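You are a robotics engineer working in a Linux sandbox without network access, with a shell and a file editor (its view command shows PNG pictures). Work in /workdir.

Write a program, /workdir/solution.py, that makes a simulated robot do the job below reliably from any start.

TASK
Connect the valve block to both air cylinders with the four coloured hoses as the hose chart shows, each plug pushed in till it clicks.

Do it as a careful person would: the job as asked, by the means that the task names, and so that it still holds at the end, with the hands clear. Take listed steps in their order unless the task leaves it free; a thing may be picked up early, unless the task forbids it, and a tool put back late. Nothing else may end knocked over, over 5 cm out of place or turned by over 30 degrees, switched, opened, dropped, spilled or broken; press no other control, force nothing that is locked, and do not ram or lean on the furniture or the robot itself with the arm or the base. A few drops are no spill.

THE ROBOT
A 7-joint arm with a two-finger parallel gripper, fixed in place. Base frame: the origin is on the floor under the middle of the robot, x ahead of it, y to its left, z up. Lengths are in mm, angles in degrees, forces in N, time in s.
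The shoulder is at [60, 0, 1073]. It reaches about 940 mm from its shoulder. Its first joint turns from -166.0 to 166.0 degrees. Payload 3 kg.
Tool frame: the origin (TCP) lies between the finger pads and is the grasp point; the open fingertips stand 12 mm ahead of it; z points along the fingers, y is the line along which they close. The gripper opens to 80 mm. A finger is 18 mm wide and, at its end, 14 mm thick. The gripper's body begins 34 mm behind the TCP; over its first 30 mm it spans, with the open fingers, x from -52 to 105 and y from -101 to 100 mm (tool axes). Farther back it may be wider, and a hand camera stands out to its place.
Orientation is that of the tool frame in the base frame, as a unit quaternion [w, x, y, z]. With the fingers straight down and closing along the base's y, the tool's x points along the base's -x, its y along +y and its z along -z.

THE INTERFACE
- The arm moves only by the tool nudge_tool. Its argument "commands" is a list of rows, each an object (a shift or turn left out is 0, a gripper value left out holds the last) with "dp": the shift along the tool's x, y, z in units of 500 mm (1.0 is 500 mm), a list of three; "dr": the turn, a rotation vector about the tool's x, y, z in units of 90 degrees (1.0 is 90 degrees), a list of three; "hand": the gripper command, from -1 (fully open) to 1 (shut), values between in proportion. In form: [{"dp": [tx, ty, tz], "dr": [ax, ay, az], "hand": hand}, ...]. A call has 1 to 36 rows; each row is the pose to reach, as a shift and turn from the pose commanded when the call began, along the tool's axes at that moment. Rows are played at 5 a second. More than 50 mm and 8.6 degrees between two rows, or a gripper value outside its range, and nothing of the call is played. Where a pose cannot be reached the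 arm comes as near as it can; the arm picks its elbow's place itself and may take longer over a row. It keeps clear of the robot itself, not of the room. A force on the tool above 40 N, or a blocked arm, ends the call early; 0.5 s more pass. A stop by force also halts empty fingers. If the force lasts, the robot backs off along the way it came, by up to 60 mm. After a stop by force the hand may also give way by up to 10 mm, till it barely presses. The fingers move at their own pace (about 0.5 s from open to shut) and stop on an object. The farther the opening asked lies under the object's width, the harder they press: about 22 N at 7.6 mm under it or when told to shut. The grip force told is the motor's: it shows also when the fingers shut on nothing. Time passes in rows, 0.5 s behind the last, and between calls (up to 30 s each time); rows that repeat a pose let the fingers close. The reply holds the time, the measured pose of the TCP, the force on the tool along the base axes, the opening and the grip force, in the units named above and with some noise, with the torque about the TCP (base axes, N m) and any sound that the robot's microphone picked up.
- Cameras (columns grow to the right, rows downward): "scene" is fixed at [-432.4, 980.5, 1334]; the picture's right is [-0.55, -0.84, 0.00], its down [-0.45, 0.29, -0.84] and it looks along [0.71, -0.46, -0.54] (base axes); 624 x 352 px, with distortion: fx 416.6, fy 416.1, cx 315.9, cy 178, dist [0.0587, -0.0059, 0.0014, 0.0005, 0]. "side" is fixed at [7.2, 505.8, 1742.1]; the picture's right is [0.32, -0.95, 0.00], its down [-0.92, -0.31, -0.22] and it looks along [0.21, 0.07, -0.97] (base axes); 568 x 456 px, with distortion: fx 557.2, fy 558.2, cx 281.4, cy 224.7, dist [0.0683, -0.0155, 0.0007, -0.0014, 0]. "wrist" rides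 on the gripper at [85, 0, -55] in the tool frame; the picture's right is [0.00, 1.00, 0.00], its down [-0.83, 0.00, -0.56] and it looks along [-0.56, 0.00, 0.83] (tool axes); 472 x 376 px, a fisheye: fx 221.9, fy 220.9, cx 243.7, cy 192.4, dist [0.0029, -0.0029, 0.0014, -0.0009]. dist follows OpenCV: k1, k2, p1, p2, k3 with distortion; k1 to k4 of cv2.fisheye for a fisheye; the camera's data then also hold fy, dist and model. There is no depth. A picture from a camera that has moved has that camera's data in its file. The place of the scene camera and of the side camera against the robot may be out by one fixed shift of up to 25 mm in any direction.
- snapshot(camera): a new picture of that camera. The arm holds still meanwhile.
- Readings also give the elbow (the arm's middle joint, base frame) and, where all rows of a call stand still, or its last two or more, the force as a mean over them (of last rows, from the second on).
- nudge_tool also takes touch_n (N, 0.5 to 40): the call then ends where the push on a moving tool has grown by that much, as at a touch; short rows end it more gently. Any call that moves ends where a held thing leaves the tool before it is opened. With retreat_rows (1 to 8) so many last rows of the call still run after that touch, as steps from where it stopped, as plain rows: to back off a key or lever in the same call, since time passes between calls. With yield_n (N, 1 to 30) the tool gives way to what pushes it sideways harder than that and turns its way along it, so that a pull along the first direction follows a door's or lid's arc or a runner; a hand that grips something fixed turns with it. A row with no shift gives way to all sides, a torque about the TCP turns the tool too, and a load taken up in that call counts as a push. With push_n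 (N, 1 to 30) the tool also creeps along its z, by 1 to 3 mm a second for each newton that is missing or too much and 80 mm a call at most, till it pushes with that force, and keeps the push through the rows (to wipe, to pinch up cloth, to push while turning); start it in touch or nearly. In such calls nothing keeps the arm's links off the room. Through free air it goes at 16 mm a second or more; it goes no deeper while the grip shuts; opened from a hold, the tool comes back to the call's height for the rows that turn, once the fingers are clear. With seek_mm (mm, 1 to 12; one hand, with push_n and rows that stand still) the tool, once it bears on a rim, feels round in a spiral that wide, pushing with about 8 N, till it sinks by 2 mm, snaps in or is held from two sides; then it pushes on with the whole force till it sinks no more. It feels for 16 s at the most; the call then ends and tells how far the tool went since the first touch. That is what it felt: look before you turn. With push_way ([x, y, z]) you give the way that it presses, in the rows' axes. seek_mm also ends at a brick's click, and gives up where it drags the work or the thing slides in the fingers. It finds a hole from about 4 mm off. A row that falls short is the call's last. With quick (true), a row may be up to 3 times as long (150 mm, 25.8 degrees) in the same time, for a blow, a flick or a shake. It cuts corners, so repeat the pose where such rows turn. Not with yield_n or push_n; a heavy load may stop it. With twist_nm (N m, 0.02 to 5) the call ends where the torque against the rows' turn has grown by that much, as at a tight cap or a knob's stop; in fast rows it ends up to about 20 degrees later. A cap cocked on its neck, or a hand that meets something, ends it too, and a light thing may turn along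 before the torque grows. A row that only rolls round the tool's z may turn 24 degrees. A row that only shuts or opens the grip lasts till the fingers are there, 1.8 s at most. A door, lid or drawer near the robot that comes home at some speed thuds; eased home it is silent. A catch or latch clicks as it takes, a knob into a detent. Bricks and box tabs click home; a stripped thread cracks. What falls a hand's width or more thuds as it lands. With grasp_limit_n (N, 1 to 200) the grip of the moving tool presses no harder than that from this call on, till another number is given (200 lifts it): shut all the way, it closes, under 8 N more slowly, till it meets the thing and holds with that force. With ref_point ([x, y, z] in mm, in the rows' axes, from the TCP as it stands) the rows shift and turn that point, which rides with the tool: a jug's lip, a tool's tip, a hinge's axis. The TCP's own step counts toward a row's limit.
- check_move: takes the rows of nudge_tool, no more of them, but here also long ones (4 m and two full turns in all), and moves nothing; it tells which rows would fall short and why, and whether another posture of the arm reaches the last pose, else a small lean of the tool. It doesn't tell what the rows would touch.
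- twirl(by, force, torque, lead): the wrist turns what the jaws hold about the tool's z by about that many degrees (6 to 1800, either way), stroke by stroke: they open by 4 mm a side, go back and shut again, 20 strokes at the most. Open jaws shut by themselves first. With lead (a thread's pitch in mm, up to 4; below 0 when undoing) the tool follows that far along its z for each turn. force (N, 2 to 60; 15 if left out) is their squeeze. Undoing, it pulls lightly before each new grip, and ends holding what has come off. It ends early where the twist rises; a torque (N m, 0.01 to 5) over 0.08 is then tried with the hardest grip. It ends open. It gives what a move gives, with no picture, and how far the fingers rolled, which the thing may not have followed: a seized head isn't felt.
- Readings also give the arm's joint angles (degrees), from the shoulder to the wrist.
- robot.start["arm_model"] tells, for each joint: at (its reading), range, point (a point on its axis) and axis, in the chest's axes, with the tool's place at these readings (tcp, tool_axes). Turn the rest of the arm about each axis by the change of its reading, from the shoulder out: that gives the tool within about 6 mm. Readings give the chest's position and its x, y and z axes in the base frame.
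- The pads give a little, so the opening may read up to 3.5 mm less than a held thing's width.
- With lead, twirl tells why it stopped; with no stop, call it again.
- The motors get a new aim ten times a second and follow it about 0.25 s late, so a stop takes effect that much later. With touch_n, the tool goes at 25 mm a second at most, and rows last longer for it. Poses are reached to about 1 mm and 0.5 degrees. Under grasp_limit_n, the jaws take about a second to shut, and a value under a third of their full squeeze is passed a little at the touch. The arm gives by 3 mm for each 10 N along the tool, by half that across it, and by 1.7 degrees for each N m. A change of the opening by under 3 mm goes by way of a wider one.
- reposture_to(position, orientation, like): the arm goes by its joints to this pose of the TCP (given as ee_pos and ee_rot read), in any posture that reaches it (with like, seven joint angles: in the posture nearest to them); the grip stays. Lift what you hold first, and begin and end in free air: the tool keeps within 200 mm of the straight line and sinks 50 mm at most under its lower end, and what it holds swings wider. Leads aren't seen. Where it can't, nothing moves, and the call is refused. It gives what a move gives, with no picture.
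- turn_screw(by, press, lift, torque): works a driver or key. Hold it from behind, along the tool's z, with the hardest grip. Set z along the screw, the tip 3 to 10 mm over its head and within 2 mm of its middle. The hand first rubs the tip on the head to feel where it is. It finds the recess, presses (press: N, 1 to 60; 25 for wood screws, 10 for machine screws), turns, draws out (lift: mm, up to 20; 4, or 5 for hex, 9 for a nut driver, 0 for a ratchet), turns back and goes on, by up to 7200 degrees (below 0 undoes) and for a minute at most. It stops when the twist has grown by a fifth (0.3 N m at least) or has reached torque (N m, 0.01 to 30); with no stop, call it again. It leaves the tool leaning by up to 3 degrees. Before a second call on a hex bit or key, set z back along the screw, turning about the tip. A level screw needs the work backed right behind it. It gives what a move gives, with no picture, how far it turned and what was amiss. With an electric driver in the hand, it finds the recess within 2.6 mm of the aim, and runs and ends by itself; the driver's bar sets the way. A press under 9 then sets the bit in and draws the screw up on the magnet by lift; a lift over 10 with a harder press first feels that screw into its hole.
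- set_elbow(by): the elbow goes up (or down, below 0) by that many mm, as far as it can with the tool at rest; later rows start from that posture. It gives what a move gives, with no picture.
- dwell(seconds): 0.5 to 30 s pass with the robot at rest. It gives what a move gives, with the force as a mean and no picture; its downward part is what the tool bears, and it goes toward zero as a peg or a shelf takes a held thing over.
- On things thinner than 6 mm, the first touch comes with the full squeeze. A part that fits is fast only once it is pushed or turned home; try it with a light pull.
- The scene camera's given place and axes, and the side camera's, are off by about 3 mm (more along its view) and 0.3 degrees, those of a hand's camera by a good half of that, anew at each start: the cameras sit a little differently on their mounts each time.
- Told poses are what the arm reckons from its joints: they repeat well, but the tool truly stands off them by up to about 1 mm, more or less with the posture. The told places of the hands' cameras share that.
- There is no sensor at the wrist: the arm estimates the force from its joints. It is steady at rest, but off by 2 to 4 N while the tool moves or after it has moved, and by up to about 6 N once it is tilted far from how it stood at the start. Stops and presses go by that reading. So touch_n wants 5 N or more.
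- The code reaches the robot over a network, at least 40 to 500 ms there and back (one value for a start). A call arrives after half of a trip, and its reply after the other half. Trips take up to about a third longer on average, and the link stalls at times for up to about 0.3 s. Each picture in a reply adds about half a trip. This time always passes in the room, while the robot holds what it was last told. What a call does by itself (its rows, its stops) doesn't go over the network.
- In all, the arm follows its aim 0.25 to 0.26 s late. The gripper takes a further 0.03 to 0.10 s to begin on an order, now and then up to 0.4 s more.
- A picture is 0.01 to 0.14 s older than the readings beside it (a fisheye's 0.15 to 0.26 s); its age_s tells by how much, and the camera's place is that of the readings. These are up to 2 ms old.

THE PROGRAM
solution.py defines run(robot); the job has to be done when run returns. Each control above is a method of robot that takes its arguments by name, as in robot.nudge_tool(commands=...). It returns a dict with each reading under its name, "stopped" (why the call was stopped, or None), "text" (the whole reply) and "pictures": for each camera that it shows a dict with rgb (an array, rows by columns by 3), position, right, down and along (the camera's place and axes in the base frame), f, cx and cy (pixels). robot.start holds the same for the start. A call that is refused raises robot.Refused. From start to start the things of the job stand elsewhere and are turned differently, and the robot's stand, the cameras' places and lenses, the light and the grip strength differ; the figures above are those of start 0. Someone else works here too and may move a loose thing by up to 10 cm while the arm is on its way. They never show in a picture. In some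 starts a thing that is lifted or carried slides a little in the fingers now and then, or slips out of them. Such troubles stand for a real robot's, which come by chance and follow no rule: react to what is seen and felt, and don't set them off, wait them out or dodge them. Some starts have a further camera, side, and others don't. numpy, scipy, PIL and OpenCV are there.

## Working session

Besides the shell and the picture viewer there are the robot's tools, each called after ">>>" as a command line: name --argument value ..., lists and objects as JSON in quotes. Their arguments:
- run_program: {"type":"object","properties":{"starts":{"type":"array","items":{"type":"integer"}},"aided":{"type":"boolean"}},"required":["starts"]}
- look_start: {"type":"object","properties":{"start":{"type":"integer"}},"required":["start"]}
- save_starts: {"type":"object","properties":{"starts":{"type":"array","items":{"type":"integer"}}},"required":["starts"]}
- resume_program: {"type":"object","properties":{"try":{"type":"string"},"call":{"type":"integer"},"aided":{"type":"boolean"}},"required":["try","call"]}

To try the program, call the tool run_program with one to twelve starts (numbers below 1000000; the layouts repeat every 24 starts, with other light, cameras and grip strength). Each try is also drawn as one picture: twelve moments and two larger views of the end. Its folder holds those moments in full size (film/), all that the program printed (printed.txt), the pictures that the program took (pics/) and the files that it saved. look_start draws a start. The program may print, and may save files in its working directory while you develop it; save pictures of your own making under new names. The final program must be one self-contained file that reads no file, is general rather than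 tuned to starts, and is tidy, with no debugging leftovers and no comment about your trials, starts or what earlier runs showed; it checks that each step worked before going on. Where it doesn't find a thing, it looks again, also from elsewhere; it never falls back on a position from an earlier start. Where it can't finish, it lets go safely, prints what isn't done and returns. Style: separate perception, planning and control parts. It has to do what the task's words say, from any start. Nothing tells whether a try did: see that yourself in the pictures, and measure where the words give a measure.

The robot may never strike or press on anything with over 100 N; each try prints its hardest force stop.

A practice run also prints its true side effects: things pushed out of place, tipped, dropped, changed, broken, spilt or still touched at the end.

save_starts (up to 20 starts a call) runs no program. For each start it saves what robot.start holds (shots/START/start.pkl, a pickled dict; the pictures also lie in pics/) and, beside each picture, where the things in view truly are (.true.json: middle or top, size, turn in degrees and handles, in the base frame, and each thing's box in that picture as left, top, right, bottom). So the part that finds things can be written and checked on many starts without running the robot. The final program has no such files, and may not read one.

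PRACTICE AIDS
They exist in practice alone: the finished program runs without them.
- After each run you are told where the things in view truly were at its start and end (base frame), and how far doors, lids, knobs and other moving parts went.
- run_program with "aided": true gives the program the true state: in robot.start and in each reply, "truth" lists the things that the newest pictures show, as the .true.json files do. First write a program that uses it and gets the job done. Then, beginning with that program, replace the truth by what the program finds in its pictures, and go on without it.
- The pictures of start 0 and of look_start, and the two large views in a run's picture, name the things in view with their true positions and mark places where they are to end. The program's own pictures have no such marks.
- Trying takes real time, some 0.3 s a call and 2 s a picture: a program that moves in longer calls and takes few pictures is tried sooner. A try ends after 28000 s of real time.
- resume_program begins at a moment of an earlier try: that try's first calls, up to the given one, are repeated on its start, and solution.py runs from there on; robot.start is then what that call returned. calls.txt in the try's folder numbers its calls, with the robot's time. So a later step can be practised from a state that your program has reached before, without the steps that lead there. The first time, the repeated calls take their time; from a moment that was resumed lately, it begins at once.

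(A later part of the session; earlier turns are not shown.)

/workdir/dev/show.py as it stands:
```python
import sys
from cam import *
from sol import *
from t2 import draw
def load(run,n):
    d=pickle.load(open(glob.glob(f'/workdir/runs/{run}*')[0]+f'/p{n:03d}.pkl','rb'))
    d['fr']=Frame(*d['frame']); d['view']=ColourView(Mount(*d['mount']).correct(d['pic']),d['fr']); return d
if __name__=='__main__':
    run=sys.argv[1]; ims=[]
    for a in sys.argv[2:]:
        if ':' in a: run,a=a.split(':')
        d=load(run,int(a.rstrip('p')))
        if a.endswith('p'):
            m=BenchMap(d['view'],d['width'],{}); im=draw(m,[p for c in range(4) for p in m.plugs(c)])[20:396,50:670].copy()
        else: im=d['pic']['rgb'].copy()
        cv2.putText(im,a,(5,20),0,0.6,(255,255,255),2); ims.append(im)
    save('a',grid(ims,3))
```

```bash
cd /workdir; n=$(grep -n "!! a move" runs/024_start26/log.txt | head -1 | cut -d: -f1); sed -n "$((n-6)),$((n+6))p" runs/024_start26/log.txt | cut -c1-140; cd dev; python3 show.py 024_start26 5 8 11 23 66 68 73 77 88
```

```text
  #25 t54 nudge 8 P[-267.1, -246.5, 13.2]/-90/-0 F[0, -1, 0] w13.1 q[38, 21, 9, 155, -45, 4, -43]  
  #26 t55 nudge 3 P[-266.9, -246.3, 13.2]/-90/-0 F[0, -1, 0] w2.5 q[36, 22, 10, 155, -44, 5, -44]  
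take([P[-267.1, -246.5, 13.0]/-90/0 13.00 4.00]) -> 0.19
take_hold([H196@P[-268.1, -246.6, 13.0]/-86/0c12 3]) -> 0.19
carry to P[-83.0, 225.0, 238.0]/-90/0 P[-300.5, 225.0, 13.0]/-90/0
  #27 t63 nudge 36 P[-173.0, 226.4, 280.4]/-90/0 F[-1, 0, 0] w2.3 q[62, 41, 47, 79, -31, 73, -24]  
lay_out([3]) !! a move ended early (out of reach)
  #28 t67 nudge 13 P[-173.5, 227.1, 56.2]/-90/0 F[0, 0, 2] w2.3 q[66, 58, 38, 83, -41, 53, -19]  
  #29 t70 nudge 9 P[-173.3, 225.8, 21.2]/-90/0 F[-1, 1, 2] w2.3 q[68, 62, 36, 82, -42, 51, -18]  
  #30 t72 nudge 3 P[-173.2, 225.7, 21.3]/-90/0 F[-1, 2, 0] w24.3 q[68, 62, 36, 81, -42, 51, -19]  
  #31 t73 nudge 5 P[-174.2, 225.9, 120.2]/-90/0 F[-1, 1, -1] w24.3 q[65, 52, 41, 85, -38, 57, -20]  
  #32 t77 nudge 14 P[-190.4, 0.3, 243.6]/0/12 F[0, 1, 0] w24.3 q[0, 18, 84, 131, -38, 43, -116]  
  #33 pic 7
```

View /workdir/v/a.png

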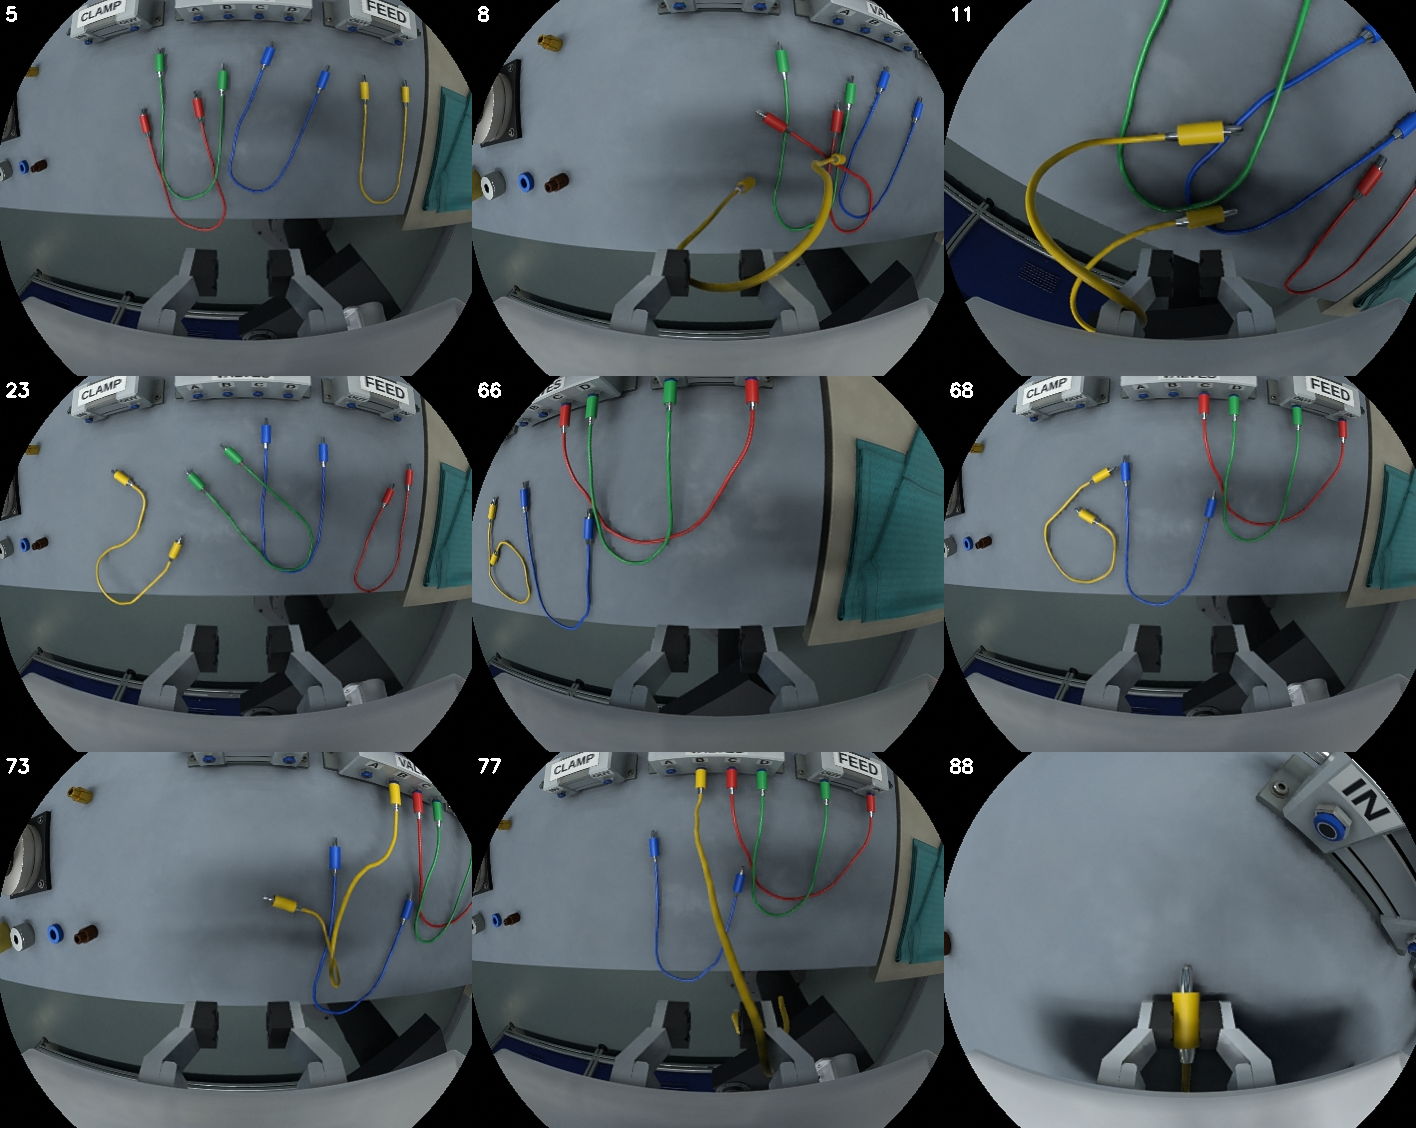

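```bash
cd /workdir; ls; wc -l src/*; cat src/a_head.py src/b_rig.py
```

```text
dev
pics
runs
shots
solution.py
src
src_v1
start0
v
  228 src/a_head.py
  202 src/b_rig.py
  150 src/c_plugs.py
  275 src/d_plan.py
  511 src/e_control.py
 1366 total
"""Connect the valve block to both air cylinders as the hose chart shows.

Lengths are in mm, angles in degrees. Most of the work is done in the rig frame: its origin is on
the bench under the middle of the row of ports, x points into the ports, y to the left and z up.

Parts: geometry, perception (pictures to poses), planning (poses to moves) and control.
"""
from dataclasses import dataclass, field, replace
from itertools import islice, takewhile

import cv2
import numpy as np
from scipy import ndimage, optimize
from scipy.spatial.transform import Rotation

# ======================================================================================
# Geometry: sizes of the parts, frames and cameras
# ======================================================================================

COLOURS = ("red", "green", "blue", "yellow")
BLUE = COLOURS.index("blue")
PORT_NAMES = ("CLAMP IN", "CLAMP OUT", "A", "B", "C", "D", "FEED OUT", "FEED IN")
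PORT_Y = np.array([224.5, 145.5, 57.0, 19.0, -19.0, -57.0, -145.5, -224.5])
PORTS, VALVE_PORTS = range(8), (2, 3, 4, 5)
PORT_Z = 36.0
COLLAR_RADIUS, COLLAR_LENGTH = 6.5, 4.5

# A plug, along its axis from the middle of its coloured sleeve.
SLEEVE_RADIUS, SLEEVE_HALF, PLUG_TIP, PLUG_TAIL = 6.5, 14.0, 24.0, -22.0
HOSE_LENGTH, HOSE_RADIUS = 390.0, 2.0  # from tail to tail

USUAL_BENCH_HEIGHT = 740.0  # a first guess only: the height is then seen and felt
BENCH_FRONT, BENCH_RIGHT = -290.0, -300.0

# The rig as boxes (low corner, high corner).
VALVE_BODY = ((9, -78, 0), (69, 78, 68))
SOLENOIDS = (((30, 8, 68), (66, 68, 88)), ((30, -68, 68), (66, -8, 88)))
COILS = (((34, 22, 88), (62, 54, 112)), ((34, -54, 88), (62, -22, 112)))
CYLINDERS = (((9, 130, 0), (55, 240, 64)), ((9, -240, 0), (55, -130, 64)))
RIG_BOXES = np.array((VALVE_BODY,) + SOLENOIDS + COILS + CYLINDERS, float)
ROD_AND_CHART_BOXES = np.array([((20, -280, 0), (45, 280, 45)), ((65, -400, 0), (300, 400, 280))], float)

# The wrist camera in the tool frame; its axes are the picture's right, down and along.
CAMERA_PLACE = np.array([85.0, 0.0, -55.0])
CAMERA_AXES = np.array([(0.0, 1.0, 0.0), (-0.829, 0.0, -0.559), (-0.559, 0.0, 0.829)])

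SHOULDER = np.array([60.0, 0.0, 1073.0])
HAND_LENGTH, WRIST_REACH = 207.0, 785.0  # from the TCP to the wrist, and from there to the shoulder
UP = np.array([0.0, 0.0, 1.0])


def heading(angle):
    """The level unit vector at this angle."""
    a = np.radians(angle)
    return np.array([np.cos(a), np.sin(a), 0.0])


def unit(v):
    return v / (np.linalg.norm(v) + 1e-9)


def turn_z(angle):
    return Rotation.from_euler("z", angle, degrees=True).as_matrix()


def wrap(angle):
    return (angle + 180.0) % 360.0 - 180.0


def bearing(v):
    return float(np.degrees(np.arctan2(v[1], v[0])))


def lattice(*axes):
    """All combinations of the values on these axes, one to a row."""
    return np.stack(np.meshgrid(*axes, indexing="ij"), -1).reshape(-1, len(axes)).astype(float)


@dataclass
class Frame:
    """An upright frame, given in the robot's base frame."""
    origin: np.ndarray = field(default_factory=lambda: np.zeros(3))
    yaw: float = 0.0

    @property
    def axes(self):
        return turn_z(self.yaw)

    def to_base(self, points):
        return np.asarray(points) @ self.axes.T + self.origin

    def from_base(self, points):
        return (np.asarray(points) - self.origin) @ self.axes


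@dataclass
class Pose:
    """A pose of the tool: the camera's side faces yaw, and the fingers lean that way by tilt."""
    position: np.ndarray
    yaw: float = 0.0
    tilt: float = 0.0

    @property
    def axes(self):
        x = heading(self.yaw) * np.cos(np.radians(self.tilt)) + UP * np.sin(np.radians(self.tilt))
        y = heading(self.yaw - 90)
        return np.column_stack([x, y, np.cross(x, y)])

    def moved(self, ahead=0.0, left=0.0, up=0.0):
        return replace(self, position=self.position + turn_z(self.yaw) @ (ahead, left, up))

    def at_height(self, z):
        return self.moved(up=z - self.position[2])


@dataclass
class Mount:
    """By how much the wrist camera sits off its stated pose, in its own axes."""
    shift: np.ndarray = field(default_factory=lambda: np.zeros(3))
    turn: np.ndarray = field(default_factory=lambda: np.zeros(3))

    SPREAD = np.array([1.5, 1.5, 3.5, 0.2, 0.2, 0.2])

    def correct(self, picture):
        axes = np.array([picture[k] for k in ("right", "down", "along")], float)
        right, down, along = Rotation.from_rotvec(self.turn, degrees=True).as_matrix() @ axes
        return dict(picture, position=picture["position"] + self.shift @ axes, right=right, down=down, along=along)


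class View:
    """A picture with its camera, placed in the given frame."""

    def __init__(self, picture, frame=None):
        frame = frame or Frame()
        self.picture = picture
        self.rgb = np.asarray(picture["rgb"])
        u, _, vt = np.linalg.svd(np.array([picture[k] for k in ("right", "down", "along")], float))
        self.axes = u @ vt @ frame.axes
        self.position = frame.from_base(np.asarray(picture["position"], float))
        self.focal = np.array([picture["f"], picture.get("fy", picture["f"])], float)
        self.centre = np.array([picture["cx"], picture["cy"]], float)
        self.fisheye = picture.get("model") == "fisheye"
        self.dist = np.asarray(picture.get("dist", np.zeros(5)), float)

    def _distort(self, xy):
        x, y = xy[..., 0], xy[..., 1]
        r2, k = np.minimum(x * x + y * y, 3.0), self.dist
        if self.fisheye:
            return xy * (1 + r2 * (k[0] + r2 * (k[1] + r2 * (k[2] + r2 * k[3]))))[..., None]
        gain = 1 + r2 * (k[0] + r2 * (k[1] + r2 * k[4]))
        return np.stack([x * gain + 2 * k[2] * x * y + k[3] * (r2 + 2 * x * x),
                         y * gain + k[2] * (r2 + 2 * y * y) + 2 * k[3] * x * y], -1)

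    def project(self, points):
        q = (np.asarray(points, float) - self.position) @ self.axes.T
        if self.fisheye:
            r = np.hypot(q[..., 0], q[..., 1]) + 1e-9
            xy = q[..., :2] * (np.arctan2(r, q[..., 2]) / r)[..., None]
        else:
            xy = q[..., :2] / np.maximum(q[..., 2:], 1e-3)
        return self._distort(xy) * self.focal + self.centre

    def rays(self, pixels):
        seen = (np.asarray(pixels, float) - self.centre) / self.focal
        xy = seen.copy()
        for _ in range(8):
            xy += seen - self._distort(xy)
        r = np.linalg.norm(xy, axis=-1, keepdims=True) + 1e-9
        angle = r if self.fisheye else np.arctan(r)
        return np.concatenate([xy / r * np.sin(angle), np.cos(angle)], -1) @ self.axes

    def at_height(self, pixels, z):
        d = self.rays(pixels)
        return self.position + d * ((z - self.position[2]) / d[..., 2])[..., None]

    def inside(self, pixels):
        h, w = self.rgb.shape[:2]
        ok = (pixels > 2).all(-1) & (pixels < (w - 3, h - 3)).all(-1)
        if self.fisheye:
            ok &= np.linalg.norm(pixels - self.centre, axis=-1) < 0.48 * w
        return ok


def sample(image, pixels):
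    """The image's values at these pixel positions, interpolated."""
    flat = np.asarray(pixels, np.float32).reshape(-1, 2)
    padded = np.resize(flat, (-(-len(flat) // 1024), 1024, 2))
    values = cv2.remap(image, padded, None, cv2.INTER_LINEAR, borderMode=cv2.BORDER_REPLICATE)
    values = values.reshape((-1,) + image.shape[2:])[:len(flat)]
    return values.reshape(np.shape(pixels)[:-1] + image.shape[2:])


def hidden_by(boxes, eye, points):
    """Which of these points the boxes hide from the eye."""
    d = (eye - points).astype(np.float32)
    d[np.abs(d) < 1e-6] = 1e-6
    hidden = np.zeros(points.shape[:-1], bool)
    for low, high in boxes:
        a, b = (low + 0.5 - points) / d, (high - 0.5 - points) / d
        near, far = np.minimum(a, b).max(-1), np.maximum(a, b).min(-1)
        hidden |= (near < far) & (far > 0) & (near < 1)
    return hidden


def hand_boxes(opening):
    """The hand as boxes in the tool frame: finger ends, finger roots, body, its lug, camera."""
    gap = opening / 2
    left = [((-9, gap, -10), (9, gap + 14, 12)), ((-10, gap + 3, -34), (10, gap + 30, -10))]
    right = [((a[0], -b[1], a[2]), (b[0], -a[1], b[2])) for a, b in left]
    return np.array(left + right + [((-22, -101, -100), (22, 101, -34)), ((-52, -40, -82), (-22, 40, -46)),
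                                    ((22, -22, -90), (70, 22, -60)), ((70, -22, -90), (105, 22, -48))], float)


def tool_pose(start, angles):
    """The tool's place and axes in the base frame at these joint angles."""
    model, chest = start["arm_model"], np.array(start["chest axes"]).T
    place, axes = np.array(model["tcp"]), np.array(model["tool_axes"]).T
    for point, axis, change in reversed(list(zip(model["point"], model["axis"], angles - model["at"]))):
        turn = Rotation.from_rotvec(unit(np.array(axis)) * change, degrees=True).as_matrix()
        place, axes = point + turn @ (place - point), turn @ axes
    return start["chest position"] + chest @ place, chest @ axes


def hidden_by_hand(view, points, opening):
    """Which of these points the fingers and the hand's body hide from the wrist camera."""
    in_tool = (points - view.position) @ view.axes.T @ CAMERA_AXES + CAMERA_PLACE
    return hidden_by(hand_boxes(opening)[:5], CAMERA_PLACE, in_tool)

# ======================================================================================
# Perception: the rig, its ports and the chart
# ======================================================================================

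def box_skin(box, inset=4.0):
    """Points spread over the top and the sides of a box."""
    low, high = np.array(box, float)
    spans = [np.linspace(a + inset, b - inset, n) for a, b, n in zip(low, high, (3, 5, 2))]
    return np.vstack([lattice(spans[0], spans[1], high[2:]),
                      lattice((low[0], high[0]), spans[1], spans[2]),
                      lattice(spans[0], (low[1], high[1]), spans[2])])


class RigFinder:
    """Finds the rig in any picture by its blue solenoids, black coils and pale tops."""

    PARTS = (np.vstack([box_skin(b) for b in SOLENOIDS]),
             np.vstack([box_skin(b) for b in COILS]),
             lattice((13, 26), (-72, -60, -46, 46, 60, 72), (68,)),
             lattice((14, 24, 40, 50), (135, 146, 224, 235), (64,)),
             lattice((14, 24, 40, 50), (-135, -146, -224, -235), (64,)),
             np.vstack([lattice((-12, -30), np.linspace(-240, 240, 13), (0,)),
                        lattice((15, 30, 45), (-104, 104), (0,))]))
    POINTS = np.vstack(PARTS)
    PART_OF = np.repeat(np.arange(len(PARTS)), [len(p) for p in PARTS])
    GOOD_SCORE = 1.15

    def __init__(self, view):
        self.view = view
        rgb = cv2.GaussianBlur(view.rgb.astype(np.float32), (0, 0), 0.8)
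        blue = np.clip(((rgb[..., 2] - rgb[..., :2].max(-1)) / (rgb[..., 2] + 25) - 0.2) / 0.2, 0, 1)
        self.features = np.dstack([blue, np.log(rgb.mean(-1) + 10)]).astype(np.float32)

    def scores(self, origins, yaw):
        """How well the rig fits at each of these origins, which lie close together."""
        axes = turn_z(yaw)
        eye = (self.view.position - origins[len(origins) // 2]) @ axes
        keep = ~hidden_by(RIG_BOXES, eye, self.POINTS)
        pixels = self.view.project(self.POINTS[keep] @ axes.T + origins[:, None])
        values, part = sample(self.features, pixels), self.PART_OF[keep]
        if len(set(part)) < len(self.PARTS):
            return np.zeros(len(origins))
        blue, light = values[..., 0] * self.view.inside(pixels), values[..., 1]
        bench = np.median(light[:, part == 5], axis=1, keepdims=True)
        pale = np.clip((light - bench) / 0.4, -0.5, 1) * self.view.inside(pixels)
        dark = np.clip((bench - light) / 0.5, -0.5, 1)
        return (blue[:, part == 0].mean(1) - blue[:, part != 0].mean(1)
                + 0.7 * (dark - blue)[:, part == 1].mean(1)
                + 0.3 * sum(pale[:, part == k].mean(1) for k in (2, 3, 4))
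                - 0.4 * np.maximum(pale, 0)[:, part == 5].mean(1))

    def best_near(self, origin, yaws, step, reach):
        """The best fit (score, origin, yaw) on a grid round this origin."""
        span = np.arange(-reach, reach + 0.1, step)
        origins = origin + lattice(span, span, (0,))
        scores, yaw = max(((self.scores(origins, y), y) for y in yaws), key=lambda t: t[0].max())
        return scores.max(), origins[scores.argmax()], yaw

    def find(self, bench_z):
        """The rig's frame, if the rig stands at one of the picture's blue patches; else None."""
        count, _, stats, centres = cv2.connectedComponentsWithStats(
            (self.features[..., 0] > 0.6).astype(np.uint8))
        fits = []
        for k in sorted(range(1, count), key=lambda i: -stats[i, cv2.CC_STAT_AREA])[:12]:
            if self.view.rays(centres[k])[2] > -0.1:
                continue
            spot = self.view.at_height(centres[k], bench_z + 80) - 80 * UP
            _, origin, yaw = max((self.best_near(spot - 42 * heading(y), [y], 8, 48)
                                  for y in bearing(spot) + np.arange(-90, 91, 4)), key=lambda f: f[0])
            fits.append(self.best_near(origin, yaw + np.arange(-4, 4.1), 2, 10))
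        score, origin, yaw = max(fits, key=lambda f: f[0], default=(0.0, None, None))
        return Frame(origin, float(yaw)) if score > self.GOOD_SCORE else None


class ColourView(View):
    """A view that also knows how much each pixel shows of each hose colour (paint, 0 to 1)."""

    HUES = np.array([(0.82, -0.38, -0.44), (-0.54, 0.80, -0.26), (-0.59, -0.19, 0.78), (0.58, 0.21, -0.79)])

    def __init__(self, picture, frame, on_paper=False):
        super().__init__(picture, frame)
        rgb = cv2.GaussianBlur(self.rgb.astype(np.float32), (0, 0), 0.6)
        light = rgb.mean(-1)
        lit = light >= np.percentile(light, 85 if on_paper else 25)
        tint = np.median(rgb[lit] / light[lit, None], axis=0)
        rgb = rgb / (tint * np.median(light[lit]))
        light = rgb.mean(-1, keepdims=True)
        chroma = rgb - light
        along = chroma @ self.HUES.T
        across = np.sqrt(np.maximum((chroma ** 2).sum(-1, keepdims=True) - along ** 2, 0))
        saturation = (along - 1.2 * np.maximum(across - 0.04, 0)) / (light + 0.12)
        self.saturation = np.maximum(saturation, 0).astype(np.float32)
        self.paint = np.clip((self.saturation - 0.12) / 0.3, 0, 1)

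    def saturation_at(self, points):
        pixels = self.project(points)
        return sample(self.saturation, pixels) * self.inside(pixels)[..., None]

    def paint_at(self, points):
        return np.clip((self.saturation_at(points) - 0.12) / 0.3, 0, 1)


def port_place(port):
    """The middle of the face of this port's collar."""
    return np.array([0.0, PORT_Y[port], PORT_Z])


def collar_place(port):
    """The middle of what is seen of this port's collar from in front and above."""
    return port_place(port) + (COLLAR_LENGTH / 3, 0, 0)


def collar_sighting(view, port):
    """The pixel where the collar near this port's expected place is seen, or None."""
    middle = collar_place(port)
    ray = unit(middle - view.position)
    across = unit(np.cross(ray, (0.0, 1.0, 0.0)))
    offsets = lattice(*[np.arange(-12, 12.1, 0.5)] * 2) @ np.array([across, np.cross(ray, across)])
    window = np.clip((12 - np.linalg.norm(offsets, axis=1)) / 3, 0, 1)
    spot = middle
    for _ in range(6):
        weight = window * view.paint_at(spot + offsets)[:, BLUE]
        spot = spot + weight @ offsets / (weight.sum() + 1e-6)
    area = weight.sum() * 0.25
    full = np.pi * COLLAR_RADIUS ** 2 * abs(ray[0]) + 2 * COLLAR_RADIUS * COLLAR_LENGTH * np.hypot(*ray[1:])
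    if not 0.3 * full < area < 1.5 * full or np.linalg.norm(spot - middle) > 9:
        return None
    return view.project(spot)


def sight_collars(pictures, frame):
    """The collars in these pictures as (picture, port, pixel). The frame, taken from the first
    picture, may be off along that picture's line of sight."""
    collars = np.array([collar_place(p) for p in PORTS])
    views = [ColourView(p, frame) for p in pictures]
    sight = (45, 0, 80) - views[0].position
    shifts = (np.arange(-60, 61, 2)[:, None, None] * sight / -sight[2]
              + lattice((-6, -3, 0, 3, 6), (-6, -3, 0, 3, 6), (0,))).reshape(-1, 3)
    blue = [sample(cv2.GaussianBlur(v.paint[..., BLUE], (0, 0), 3), v.project(collars + shifts[:, None]))
            for v in views]
    frame = Frame(frame.to_base(shifts[np.minimum(blue, 0.5).sum((0, 2)).argmax()]), frame.yaw)
    views = [ColourView(p, frame) for p in pictures]
    seen = [(v.picture, port, collar_sighting(v, port)) for v in views for port in PORTS
            if np.linalg.norm(port_place(port) - v.position) < 300]
    return [s for s in seen if s[2] is not None]


def fit_rig(sightings, frame, bench_z=None):
    """The rig's frame and the camera's mount that explain the sighted collars, or None if none do."""
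    def unpack(x):
        return Frame(frame.to_base(x[:3]), frame.yaw + x[3]), Mount(x[4:7], x[7:])

    def misses(x):
        rig, mount = unpack(x)
        return np.concatenate([View(mount.correct(picture), rig).project(collar_place(port)) - pixel
                               for picture, port, pixel in sightings])

    def costs(x):
        felt = 0.0 if bench_z is None else frame.origin[2] + x[2] - bench_z
        return np.r_[misses(x), 10 * felt, 0.5 * x[4:] / Mount.SPREAD]

    if len({port for _, port, _ in sightings}) < 5:
        return None
    x = optimize.least_squares(costs, np.zeros(10), loss="soft_l1").x
    return unpack(x) if np.median(np.abs(misses(x))) < 1.0 else None


def read_chart(picture, frame):
    """The colour that belongs in each port, or None if the chart can't be made out.

    The chart draws the ports in a row, in the rig's order, and each hose as a U under two of them.
    """
    view = ColourView(picture, frame, on_paper=True)
    rays = view.rays(np.indices(view.rgb.shape[:2]).transpose(1, 2, 0)[..., ::-1])
    wall = view.position + rays * ((130 - view.position[0]) / np.maximum(rays[..., :1], 1e-3))
    behind_rig = (wall[..., 2] > -30) & (np.abs(wall[..., 1]) < 380)
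    behind_rig &= ~hidden_by(RIG_BOXES + [[-5], [5]], view.position, wall)
    legs = []
    for colour in range(len(COLOURS)):
        count, labels = cv2.connectedComponents(((view.saturation[..., colour] > 0.14) & behind_rig).astype(np.uint8))
        shapes = [np.column_stack(np.nonzero(labels == k)[::-1]) for k in range(1, count)]
        shapes = [s for s in shapes if len(s) > 40 and is_u_shaped(s)]
        if not shapes:
            return None
        legs += [(top[0], colour) for top in leg_tops(max(shapes, key=len))]
    wiring = [colour for _, colour in sorted(legs)]
    return wiring if len({wiring[p] for p in VALVE_PORTS}) == len(COLOURS) else None


def leg_tops(pixels):
    """The highest spots of the left and of the right half of a shape."""
    left = pixels[:, 0] < (pixels[:, 0].min() + pixels[:, 0].max()) / 2
    return np.array([half[half[:, 1] <= half[:, 1].min() + 2].mean(0) for half in (pixels[left], pixels[~left])])


def is_u_shaped(pixels):
    if np.ptp(pixels[:, 0]) < 15 or len(pixels) > 0.7 * cv2.contourArea(cv2.convexHull(pixels)):
        return False
    tops = leg_tops(pixels)
    mouth = np.linalg.norm(pixels - tops.mean(0), axis=1).min()
    return mouth > 4 and abs(bearing(tops[1] - tops[0])) < 35 and pixels[:, 1].mean() > tops[:, 1].mean()
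```

```bash
cd /workdir; cat src/c_plugs.py
```

```text
# ======================================================================================
# Perception: plugs and hoses
# ======================================================================================

@dataclass
class Plug:
    colour: int
    centre: np.ndarray  # of the sleeve
    yaw: float          # the way its tip points
    fit: float = 1.0    # how well the picture shows a sleeve there, up to 1

    def point(self, along, aside=0.0):
        return (self.centre + np.multiply.outer(along, heading(self.yaw))
                + np.multiply.outer(aside, heading(self.yaw + 90)))

    def reversed(self):
        return replace(self, yaw=wrap(self.yaw + 180))


class SleeveModel:
    """A level sleeve as a pattern: paint inside its outline, none in a band round it."""

    GRID = lattice(np.arange(-21, 21.1, 1.0), np.arange(-11, 11.1, 0.5))

    def __init__(self, view, colour):
        self.view, self.colour = view, colour

    def score(self, centre, yaw):
        axis, ray = heading(yaw), unit(centre - self.view.position)
        along, aside = self.GRID.T
        slant = abs(axis @ ray) / np.linalg.norm(np.cross(axis, ray))
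        end = SLEEVE_HALF + slant * np.sqrt(np.maximum(SLEEVE_RADIUS ** 2 - aside ** 2, 0))
        depth = np.minimum(end - np.abs(along), SLEEVE_RADIUS - np.abs(aside))
        weight = np.tanh(depth / 1.5) * (depth > -4.5)
        points = centre + self.GRID @ np.array([axis, unit(np.cross(axis, ray))])
        saturation = self.view.saturation_at(points)
        full = max(np.median(saturation[depth > 3.5, self.colour]), 0.35)
        paint = np.clip((saturation / full - 0.3) / 0.4, 0, 1)
        covered = np.delete(paint, self.colour, 1).max(1) * (weight > 0)
        return weight @ np.maximum(paint[:, self.colour], 0.5 * covered) / weight[weight > 0].sum()

    def fit(self, centre, yaw, turns=True):
        """The plug that fits best near this pose, at the same height."""
        def pose(change):
            return centre + (change[0], change[1], 0), yaw + (4 * change[2] if turns else 0)

        size = 3 if turns else 2
        best = optimize.minimize(lambda c: -self.score(*pose(c)), np.zeros(size), method="Nelder-Mead",
                                 options=dict(initial_simplex=2 * np.eye(size + 1, size, -1), xatol=0.05, fatol=1e-3))
        return Plug(self.colour, *pose(best.x), -best.fun)


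def hose_behind(view, plug, gap=3.0):
    """How clearly a hose runs on from this far behind the plug's tail, from 0 to 1."""
    along = np.arange(gap, 18.0, 1.5)
    paths = [plug.point(PLUG_TAIL - along, side + bend * (along - gap) ** 2 / 60)
             for side in (-1.5, 0, 1.5) for bend in np.linspace(-1, 1, 7)]
    return float(view.paint_at(np.array(paths) - 2 * UP)[..., plug.colour].mean(1).max())


def hose_near(view, colour, place, yaw):
    """The middle and direction of the piece of hose that runs by this place about this way, or None."""
    aside, turn = lattice(np.arange(-12, 12.1, 0.5), np.arange(-24, 25, 4)).T
    along = np.arange(-10, 10.1, 2)
    offsets = np.stack([np.outer(np.cos(np.radians(turn)), along),
                        np.outer(np.sin(np.radians(turn)), along) + aside[:, None]], -1)
    points = np.r_[place[:2], HOSE_RADIUS] + offsets @ turn_z(yaw).T[:2]
    paint = sum(view.paint_at(points + side * heading(yaw + 90))[..., colour] for side in (-1.5, 0, 1.5)).mean(1) / 3
    best = np.argmax(paint - 0.01 * np.abs(aside) - 0.002 * np.abs(turn))
    return (place + aside[best] * heading(yaw + 90), yaw + turn[best]) if paint[best] > 0.4 else None


def seated_plug(view, port, colour):
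    """The plug of this colour that stands in this port, or None."""
    centre = port_place(port) - (SLEEVE_HALF, 0, 0)
    plug = SleeveModel(view, colour).fit(centre - (2, 0, 0), 0.0, turns=False)
    off = plug.centre - centre
    return plug if plug.fit > 0.45 and abs(off[1]) < 5 and -14 < off[0] < 6 else None


class BenchMap:
    """The bench in front of the rig as seen from above: one cell to a mm, rows along x."""

    LOW, SIZE = np.array([-400.0, -360.0]), (430, 720)
    STEP = 4.0

    def __init__(self, view, opening, seated):
        self.view = view
        cells = np.indices(self.SIZE).transpose(1, 2, 0) + self.LOW
        points = np.dstack([cells, np.full(self.SIZE, 4.0)])
        fittings = [((-2 * SLEEVE_HALF - 3 if p in seated else -3, y - 9, PORT_Z - 9), (10, y + 9, PORT_Z + 9))
                    for p, y in enumerate(PORT_Y)]
        coarse = points[::2, ::2]
        hidden = hidden_by(np.vstack([RIG_BOXES, fittings]), view.position, coarse) | hidden_by_hand(view, coarse, opening)
        self.seen = view.inside(view.project(points)) & ~hidden.repeat(2, 0).repeat(2, 1)
        self.paint = view.paint_at(points)
        # A connected hose slopes down from its ports.
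        slope = np.dstack([cells, np.interp(cells[..., 0], (-190, -60), (4.0, PORT_Z))])
        connected = [c for c in range(len(COLOURS)) if sum(p.colour == c for p in seated.values()) == 2]
        self.paint[..., connected] = view.paint_at(slope)[..., connected]
        self.paint *= self.seen[..., None]
        self.any_paint = self.paint.max(-1)
        self.other_paint = [np.delete(self.paint, colour, -1).max(-1) for colour in range(len(COLOURS))]

    def read(self, layer, points):
        return sample(layer, (np.asarray(points)[..., :2] - self.LOW)[..., ::-1])

    def room(self, layer, points):
        """How far these points are from the nearest paint in this layer."""
        return self.read(cv2.distanceTransform((layer < 0.5).astype(np.uint8), cv2.DIST_L2, 5), points)

    def plugs(self, colour):
        """The plugs of this colour that lie on the bench, the surest first."""
        layer = self.paint[..., colour]
        thick = cv2.GaussianBlur(layer, (0, 0), 5) * (cv2.blur(layer, (51, 51)) < 0.6)
        peaks = np.argwhere((thick > 0.45) & (thick == ndimage.maximum_filter(thick, 11)))
        model, found = SleeveModel(self.view, colour), []
        for cell in sorted(peaks, key=lambda c: -thick[tuple(c)])[:8]:
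            centre = np.r_[cell + self.LOW, SLEEVE_RADIUS]
            plug = model.fit(centre, max(range(0, 180, 15), key=lambda yaw: model.score(centre, yaw)))
            plug = max((plug.reversed(), plug.reversed().reversed()), key=lambda p: hose_behind(self.view, p))
            # A sleeve ends its hose: what has hose on both sides is a blurred bend.
            plug.fit -= 0.5 * max(hose_behind(self.view, plug.reversed(), gap=-2.0) - 0.3, 0)
            if plug.fit > 0.55 and all(np.linalg.norm(plug.centre - p.centre) > 11 for p in found):
                found.append(plug)
        return sorted(found, key=lambda p: -p.fit - 0.3 * hose_behind(self.view, p))

    def follow_hose(self, plug):
        """Points one STEP apart along the hose behind this plug, as far as it can be followed."""
        own = self.paint[..., plug.colour]
        layer = cv2.GaussianBlur(np.maximum(own, 0.3 * self.any_paint), (0, 0), 1.3)
        turns = np.radians([-21, -12, -5, 0, 5, 12, 21])
        starts = lattice(np.arange(-4, 4.1, 2), np.arange(-30, 31, 10))
        tails = self.view.at_height(self.view.project(plug.point(PLUG_TAIL, starts[:, 0])), 4.0)
        paths = tails[:, None, :2]
        ways, scores = np.radians(plug.yaw + 180 + starts[:, 1]), np.zeros(len(starts))
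        for _ in range(int(HOSE_LENGTH / self.STEP)):
            parents, turn = np.repeat(np.arange(len(ways)), len(turns)), np.tile(turns, len(ways))
            ways = ways[parents] + turn
            ends = paths[parents, -1] + self.STEP * np.column_stack([np.cos(ways), np.sin(ways)])
            scores = scores[parents] + self.read(layer, ends) - 1.5 * turn ** 2
            order = np.argsort(-scores)
            cells = np.column_stack([ends / 1.5, ways / 0.2]).round()[order]
            keep = order[np.sort(np.unique(cells, axis=0, return_index=True)[1])[:120]]
            paths = np.concatenate([paths[parents[keep]], ends[keep, None]], 1)
            ways, scores = ways[keep], scores[keep]
        found = np.cumsum(np.where(self.read(own, paths[0]) > 0.3, 1, -1))
        path = paths[0, :found.argmax() + 1]
        return np.column_stack([path, np.full(len(path), HOSE_RADIUS)])
```

```bash
cd /workdir; cat src/d_plan.py
```

```text
# ======================================================================================
# Planning: where to look, what to take next and how
# ======================================================================================

GRIP_TILT = 25.0        # the fingers lean so far that the camera passes over the coils
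PLUG_OPENING, HOSE_OPENING, LOOK_OPENING = 22.0, 13.0, 24.0
FINGER_THICKNESS = 14.0
CLEARANCE = 1.0         # between the fingertips and the bench in a grip
STAND_OFF = 42.0        # from the plug's tip to its port, for a last look at both
CARRY_HEIGHT, TRAVEL_HEIGHT = 90.0, 120.0
PATIENCE = 3            # how often a hose is laid out to get both its plugs free
PLUG_SPACING, BEND_TO_PLUGS = 72.0, 185.0  # of a hose that lies in a U


def fingertip_drop(tilt):
    """How far the fingers' lowest edge lies under the TCP."""
    return 12 * np.cos(np.radians(tilt)) + 10 * np.sin(np.radians(tilt))


def on_bench(place, yaw, tilt=0.0):
    """The pose with the fingertips just clear of the bench at this place."""
    return Pose(place, yaw, tilt).at_height(fingertip_drop(tilt) + CLEARANCE)


def camera_at(x, y, z, yaw=0.0, tilt=GRIP_TILT):
    """The tool's pose that puts the wrist camera at this place."""
    pose = Pose(np.array([x, y, z], float), yaw, tilt)
    return replace(pose, position=pose.position - pose.axes @ CAMERA_PLACE)


OVERVIEWS = (camera_at(-120, 0, 385, tilt=45), camera_at(-60, 0, 300, tilt=60), camera_at(-200, 0, 420, tilt=55))
PORT_VIEWS = (camera_at(-125, 170, 175, -20, 45), camera_at(-70, 0, 200, 0, 25), camera_at(-125, -170, 175, 20, 45))
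SURVEYS = (camera_at(-120, 0, 315, tilt=12), camera_at(-120, 190, 250, tilt=15), camera_at(-120, -190, 250, tilt=15))
INSPECTIONS = ((camera_at(-45, 125, 190), (0, 1, 2, 3)), (camera_at(-45, -125, 190), (4, 5, 6, 7)))


@dataclass
class Scene:
    """What a survey showed: the bench, the loose plugs, and the plugs that stand in their ports."""
    wiring: list
    bench: BenchMap
    loose: list
    seated: dict

    def ports(self, colour):
        """This hose's ports, the left one first."""
        return [port for port in PORTS if self.wiring[port] == colour]

    def free_ports(self, colour):
        return [port for port in self.ports(colour) if port not in self.seated]

    def loose_plugs(self, colour):
        """This hose's loose plugs, the left one first."""
        return sorted((p for p in self.loose if p.colour == colour), key=lambda p: -p.centre[1])

    def mate(self, colour, plug=None):
        """This hose's seated plug, else its loose plug other than the given one, else None."""
        mates = [p for p in self.seated.values() if p.colour == colour]
        mates += [p for p in self.loose_plugs(colour) if plug and np.linalg.norm(p.centre - plug.centre) > 11]
        return mates[0] if mates else None


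# --- Grips ---------------------------------------------------------------------------

def hand_is_clear(pose, opening, seated, margin=5.0):
    """Whether the hand at this pose keeps off the rig and the plugs in it."""
    skin = np.vstack([lattice(*[np.linspace(a, b, int((b - a) / 10) + 2) for a, b in zip(*box)])
                      for box in hand_boxes(opening)])
    points = skin @ pose.axes.T + pose.position
    fittings = [((-45 if p in seated else 0, y - 7, PORT_Z - 7), (10, y + 7, PORT_Z + 7)) for p, y in enumerate(PORT_Y)]
    return not any(((points > low - margin) & (points < high + margin)).all(1).any()
                   for low, high in np.vstack([RIG_BOXES, ROD_AND_CHART_BOXES, fittings]))


def clutter(bench, layer, thing, along, aside):
    """The painted area (mm^2) in the two strips beside a thing's axis."""
    grid = lattice(np.arange(*along), np.r_[np.arange(*aside), -np.arange(*aside)])
    return float((bench.read(layer, thing.point(*grid.T)) > 0.5).sum())


def under_fingers(bench, thing, radius, opening, along):
    """The area of hoses and plugs that the fingers would meet beside this thing."""
    blur = np.linalg.norm(thing.centre - bench.view.position) / 100
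    outside = opening / 2 + FINGER_THICKNESS + 2
    return max(clutter(bench, bench.paint[..., thing.colour], thing, along, (radius + 1.5 + blur, outside)),
               clutter(bench, bench.other_paint[thing.colour], thing, along, (0.5, outside)))


def plug_grip(bench, plug, seated):
    """The pose in which the fingers take this plug ready to be pushed in; None if it doesn't lie free."""
    covered = clutter(bench, bench.other_paint[plug.colour], plug, (-SLEEVE_HALF, SLEEVE_HALF), (0.5, 6)) > 12
    if covered or abs(plug.yaw) > 85 or plug.centre[0] < BENCH_FRONT + 10 or plug.centre[1] < BENCH_RIGHT + 10:
        return None
    for along in (-3.5, -1.0, -6.0, 1.5):
        pose = on_bench(plug.point(along), plug.yaw, GRIP_TILT)
        free = under_fingers(bench, plug, SLEEVE_RADIUS, PLUG_OPENING, (along - 7, along + 13)) < 8
        if free and hand_is_clear(pose, PLUG_OPENING, seated):
            return pose
    return None


@dataclass
class Hold:
    """An upright grip on a sleeve or on the hose behind it, to lay them elsewhere."""
    pose: Pose
    flip: float    # the tool's yaw when the hose runs from the fingers toward the rig
    behind: float  # how far it lies behind the plug's tail
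    cost: float

    @property
    def on_sleeve(self):
        return self.behind < 0

    @property
    def opening(self):
        return PLUG_OPENING if self.on_sleeve else HOSE_OPENING


def upright_holds(piece, behind, cost):
    """The two ways to hold a piece of hose or sleeve with the wrist inside its range."""
    overhang = max(BENCH_FRONT - piece.centre[0], BENCH_RIGHT - piece.centre[1])
    for flip in (0, -180):
        yaw = (piece.yaw + flip + 270) % 360 - 270
        pose = on_bench(piece.centre, yaw).moved(up=-7.0 if overhang > 25 else 0.0)
        if -215 < yaw < 60:
            yield Hold(pose, flip, behind, cost + 0.05 * abs(yaw + 45) + 0.1 * max(overhang, 0))


def sleeve_holds(bench, plug):
    for along in (0.0, -4.0, 4.0):
        piece = replace(plug, centre=plug.point(along))
        beside = under_fingers(bench, piece, SLEEVE_RADIUS, PLUG_OPENING, (-11, 12))
        over = clutter(bench, bench.other_paint[plug.colour], piece, (-11, 12), (0.5, 6))
        yield from upright_holds(piece, PLUG_TAIL - along, abs(along) + 4 * over + 30 * (beside > 6) + beside / 4)


def hose_holds(bench, end, best_place, from_other_end=False):
    """Holds on the hose that leaves this plug, the better the nearer to that far behind a plug's tail."""
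    path = bench.follow_hose(end)
    for k in range(3, len(path) - 3):
        if bench.read(bench.paint[..., end.colour], path[k - 2:k + 3]).min() > 0.25:
            piece, behind = Plug(end.colour, path[k], bearing(path[k - 3] - path[k + 3])), k * bench.STEP
            if from_other_end:
                piece, behind = piece.reversed(), max(HOSE_LENGTH - behind, 0)
            near = under_fingers(bench, piece, HOSE_RADIUS + 3, HOSE_OPENING, (-12, 13))
            yield from upright_holds(piece, behind, 10 + 0.4 * abs(behind - best_place) + 2 * max(near - 4, 0))


def best_holds(holds, seated, tried):
    """A few different holds that keep the hand off the rig, the most promising first."""
    def cost(hold):
        return hold.cost + 40 * sum(np.linalg.norm(hold.pose.position - place) < 14 for place in tried)

    chosen = []
    for hold in sorted(holds, key=cost):
        new = all(np.linalg.norm(hold.pose.position - h.pose.position) > 15 or abs(hold.pose.yaw - h.pose.yaw) > 30
                  for h in chosen)
        if len(chosen) < 8 and new and hand_is_clear(hold.pose, hold.opening, seated, margin=3.0):
            chosen.append(replace(hold, cost=cost(hold)))
    return chosen


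def bend_holds(scene, colour, tried):
    """Holds near the middle of a hose that has no end in a port."""
    holds = [hold for plug in scene.loose_plugs(colour) for hold in hose_holds(scene.bench, plug, HOSE_LENGTH / 2)]
    return best_holds(holds, scene.seated, tried)


# --- Places and ways -----------------------------------------------------------------

@dataclass
class Landing:
    """Where a hose is laid out: the point between its plugs, and the way they point."""
    centre: np.ndarray
    yaw: float
    cost: float


def landings(scene, colour, avoid):
    """Places near its ports where this hose can lie with both plugs free, the best first."""
    x, y, yaw = lattice((-85, -100, -115), np.arange(-255, 261, 5), (-20, 0, 20)).T
    centres = np.column_stack([x, y, np.zeros_like(x)])
    ahead, left = (np.array([heading(angle + turn) for angle in yaw]) for turn in (0, 90))
    sleeves = np.array([[centres + side * PLUG_SPACING / 2 * left + along * ahead for along in (-12, 12)]
                        for side in (-1, 1)])
    bends, others = centres - BEND_TO_PLUGS * ahead, scene.bench.other_paint[colour]
    off = np.abs(y - PORT_Y[scene.ports(colour)].mean())
    cost = (5 * np.maximum(45 - scene.bench.room(others, sleeves).min(1), 0).sum(0)
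            + np.maximum(30 - scene.bench.room(others, bends), 0)
            + 0.3 * off + 3 * np.maximum(off - 125, 0) + 0.5 * (x.max() - x) + 0.8 * np.abs(yaw)
            + 5 * np.maximum(np.abs(bends[:, 1]) - 265, 0))
    for place in avoid:
        cost += 2 * np.maximum(15 - np.linalg.norm(centres - place, axis=1), 0)
    return [Landing(centres[k], yaw[k], cost[k]) for k in np.argsort(cost)]


def way_to_lay_out(hold, landing):
    """Up till the hose hangs free, over to the landing, and down backward so that it falls into a U."""
    hang = max(hold.behind, HOSE_LENGTH - hold.behind) + 20 + fingertip_drop(0)
    extra = (hang - BEND_TO_PLUGS - 42) / 2  # by which the longer leg lands ahead of the middle
    ahead, yaw = heading(landing.yaw), landing.yaw - 90
    touch = Pose(landing.centre + 32 * ahead, yaw).at_height(hang + 10)
    down = on_bench(landing.centre - (BEND_TO_PLUGS + extra) * ahead, yaw)
    lifted = replace(hold.pose, position=np.array([-190.0, hold.pose.position[1], hang + 55]))
    across = Pose(np.array([-170.0, landing.centre[1], hang + 55]), yaw)
    return [hold.pose.moved(up=25), lifted, across, touch.moved(up=25), touch,
            replace(down, position=down.position + 12 * ahead + 28 * UP), down]


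def free_spot(scene, colour, port, mate, behind=0.0, avoid=()):
    """Where the plug for this port can lie free, pointing at the rig, on its own side of its mate."""
    spots = lattice(np.arange(-220, -84, 5), np.arange(-255, 281, 5), (SLEEVE_RADIUS,))
    cost = 8 * np.maximum(45 - scene.bench.room(scene.bench.other_paint[colour], spots), 0)
    cost += 0.2 * np.abs(spots[:, 1] - PORT_Y[port]) + 0.5 * np.abs(spots[:, 0] + 100)
    cost += 2 * np.maximum(BENCH_FRONT + 20 - (spots[:, 0] - behind), 0)
    for place in avoid:
        cost += 3 * np.maximum(30 - np.linalg.norm(spots - place, axis=1), 0)
    if mate:
        side = 1 if port == scene.ports(colour)[0] else -1
        span = spots - (behind, 0, 0) - mate.point(PLUG_TAIL)
        cost += 10 * np.maximum(np.linalg.norm(span, axis=1) + behind - (HOSE_LENGTH - 110), 0)
        cost += 4 * np.maximum(75 - side * span[:, 1], 0)
    return spots[cost.argmin()]


def way_to_lay_plug(start, down):
    """Carries a plug to this pose tip first, so that its hose trails behind."""
    run_up = replace(down, position=down.position - (30, 0, 0))
    return [start.moved(up=15), start.at_height(CARRY_HEIGHT), run_up.at_height(CARRY_HEIGHT), run_up.moved(up=35), down]


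def way_to_lay_end(hold, spot, anchor):
    """Lays a plug that hangs from the fingers by its hose at this spot, without drawing the hose taut."""
    hang = hold.behind - PLUG_TAIL + PLUG_TIP
    over = Pose(spot + (10, 0, 0), hold.flip).at_height(hang + 20)
    down = on_bench(spot - (hold.behind - PLUG_TAIL, 0, 0), hold.flip)
    way = [hold.pose.moved(up=25), hold.pose.at_height(hang + 45), over.moved(up=25), over, down]
    leash = HOSE_LENGTH - 25 - hold.behind
    spans = [pose.position - anchor for pose in way]
    way[1:] = [replace(pose, position=anchor + span * min(1.0, leash / np.linalg.norm(span)))
               for pose, span in zip(way[1:], spans[1:])]
    return way[:-1] + [on_bench(way[-1].position, hold.flip)]


# --- What to do next -----------------------------------------------------------------

def first_end(scene, colour, both_free):
    """The plug of a laid-out hose to connect first and its port, or None if the hose doesn't lie fit.
    The left plug goes to the left port, so that the hose isn't twisted, and clear of the other plug."""
    plugs, ports = scene.loose_plugs(colour), scene.ports(colour)
    free = [plug_grip(scene.bench, plug, scene.seated) is not None for plug in plugs]
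    if len(plugs) < 2 or (both_free and not all(free)):
        return None
    spans = (PORT_Y[ports[0]] - plugs[1].centre[1], plugs[0].centre[1] - PORT_Y[ports[1]])
    ends = [k for k in (0, 1) if free[k] and (55 < spans[k] < 280 or not both_free)]
    first = min(ends, key=lambda k: max(3 * (110 - spans[k]), spans[k] - 110), default=None)
    return None if first is None else (plugs[first], ports[first])


def next_hose(scene, on_top, tries, tried_holds):
    """The hose to work on. One that is begun, or lies ready on top of the others, is finished first,
    so that the hoses don't get plaited; else the one that is easiest to lay out, outer ones first."""
    def cost(colour):
        if len(scene.free_ports(colour)) == 1:
            return -1000
        if colour == on_top and first_end(scene, colour, tries[colour] < PATIENCE):
            return -500
        holds = bend_holds(scene, colour, tried_holds)
        left, right = scene.ports(colour)
        enclosed = any(ports[0] < left and right < ports[1] for ports in map(scene.free_ports, range(len(COLOURS)))
                       if len(ports) == 2)
        return holds[0].cost + landings(scene, colour, ())[0].cost + 90 * enclosed if holds else 1000

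    return min((c for c in range(len(COLOURS)) if scene.free_ports(c)), key=lambda c: cost(c) + 120 * tries[c])
```

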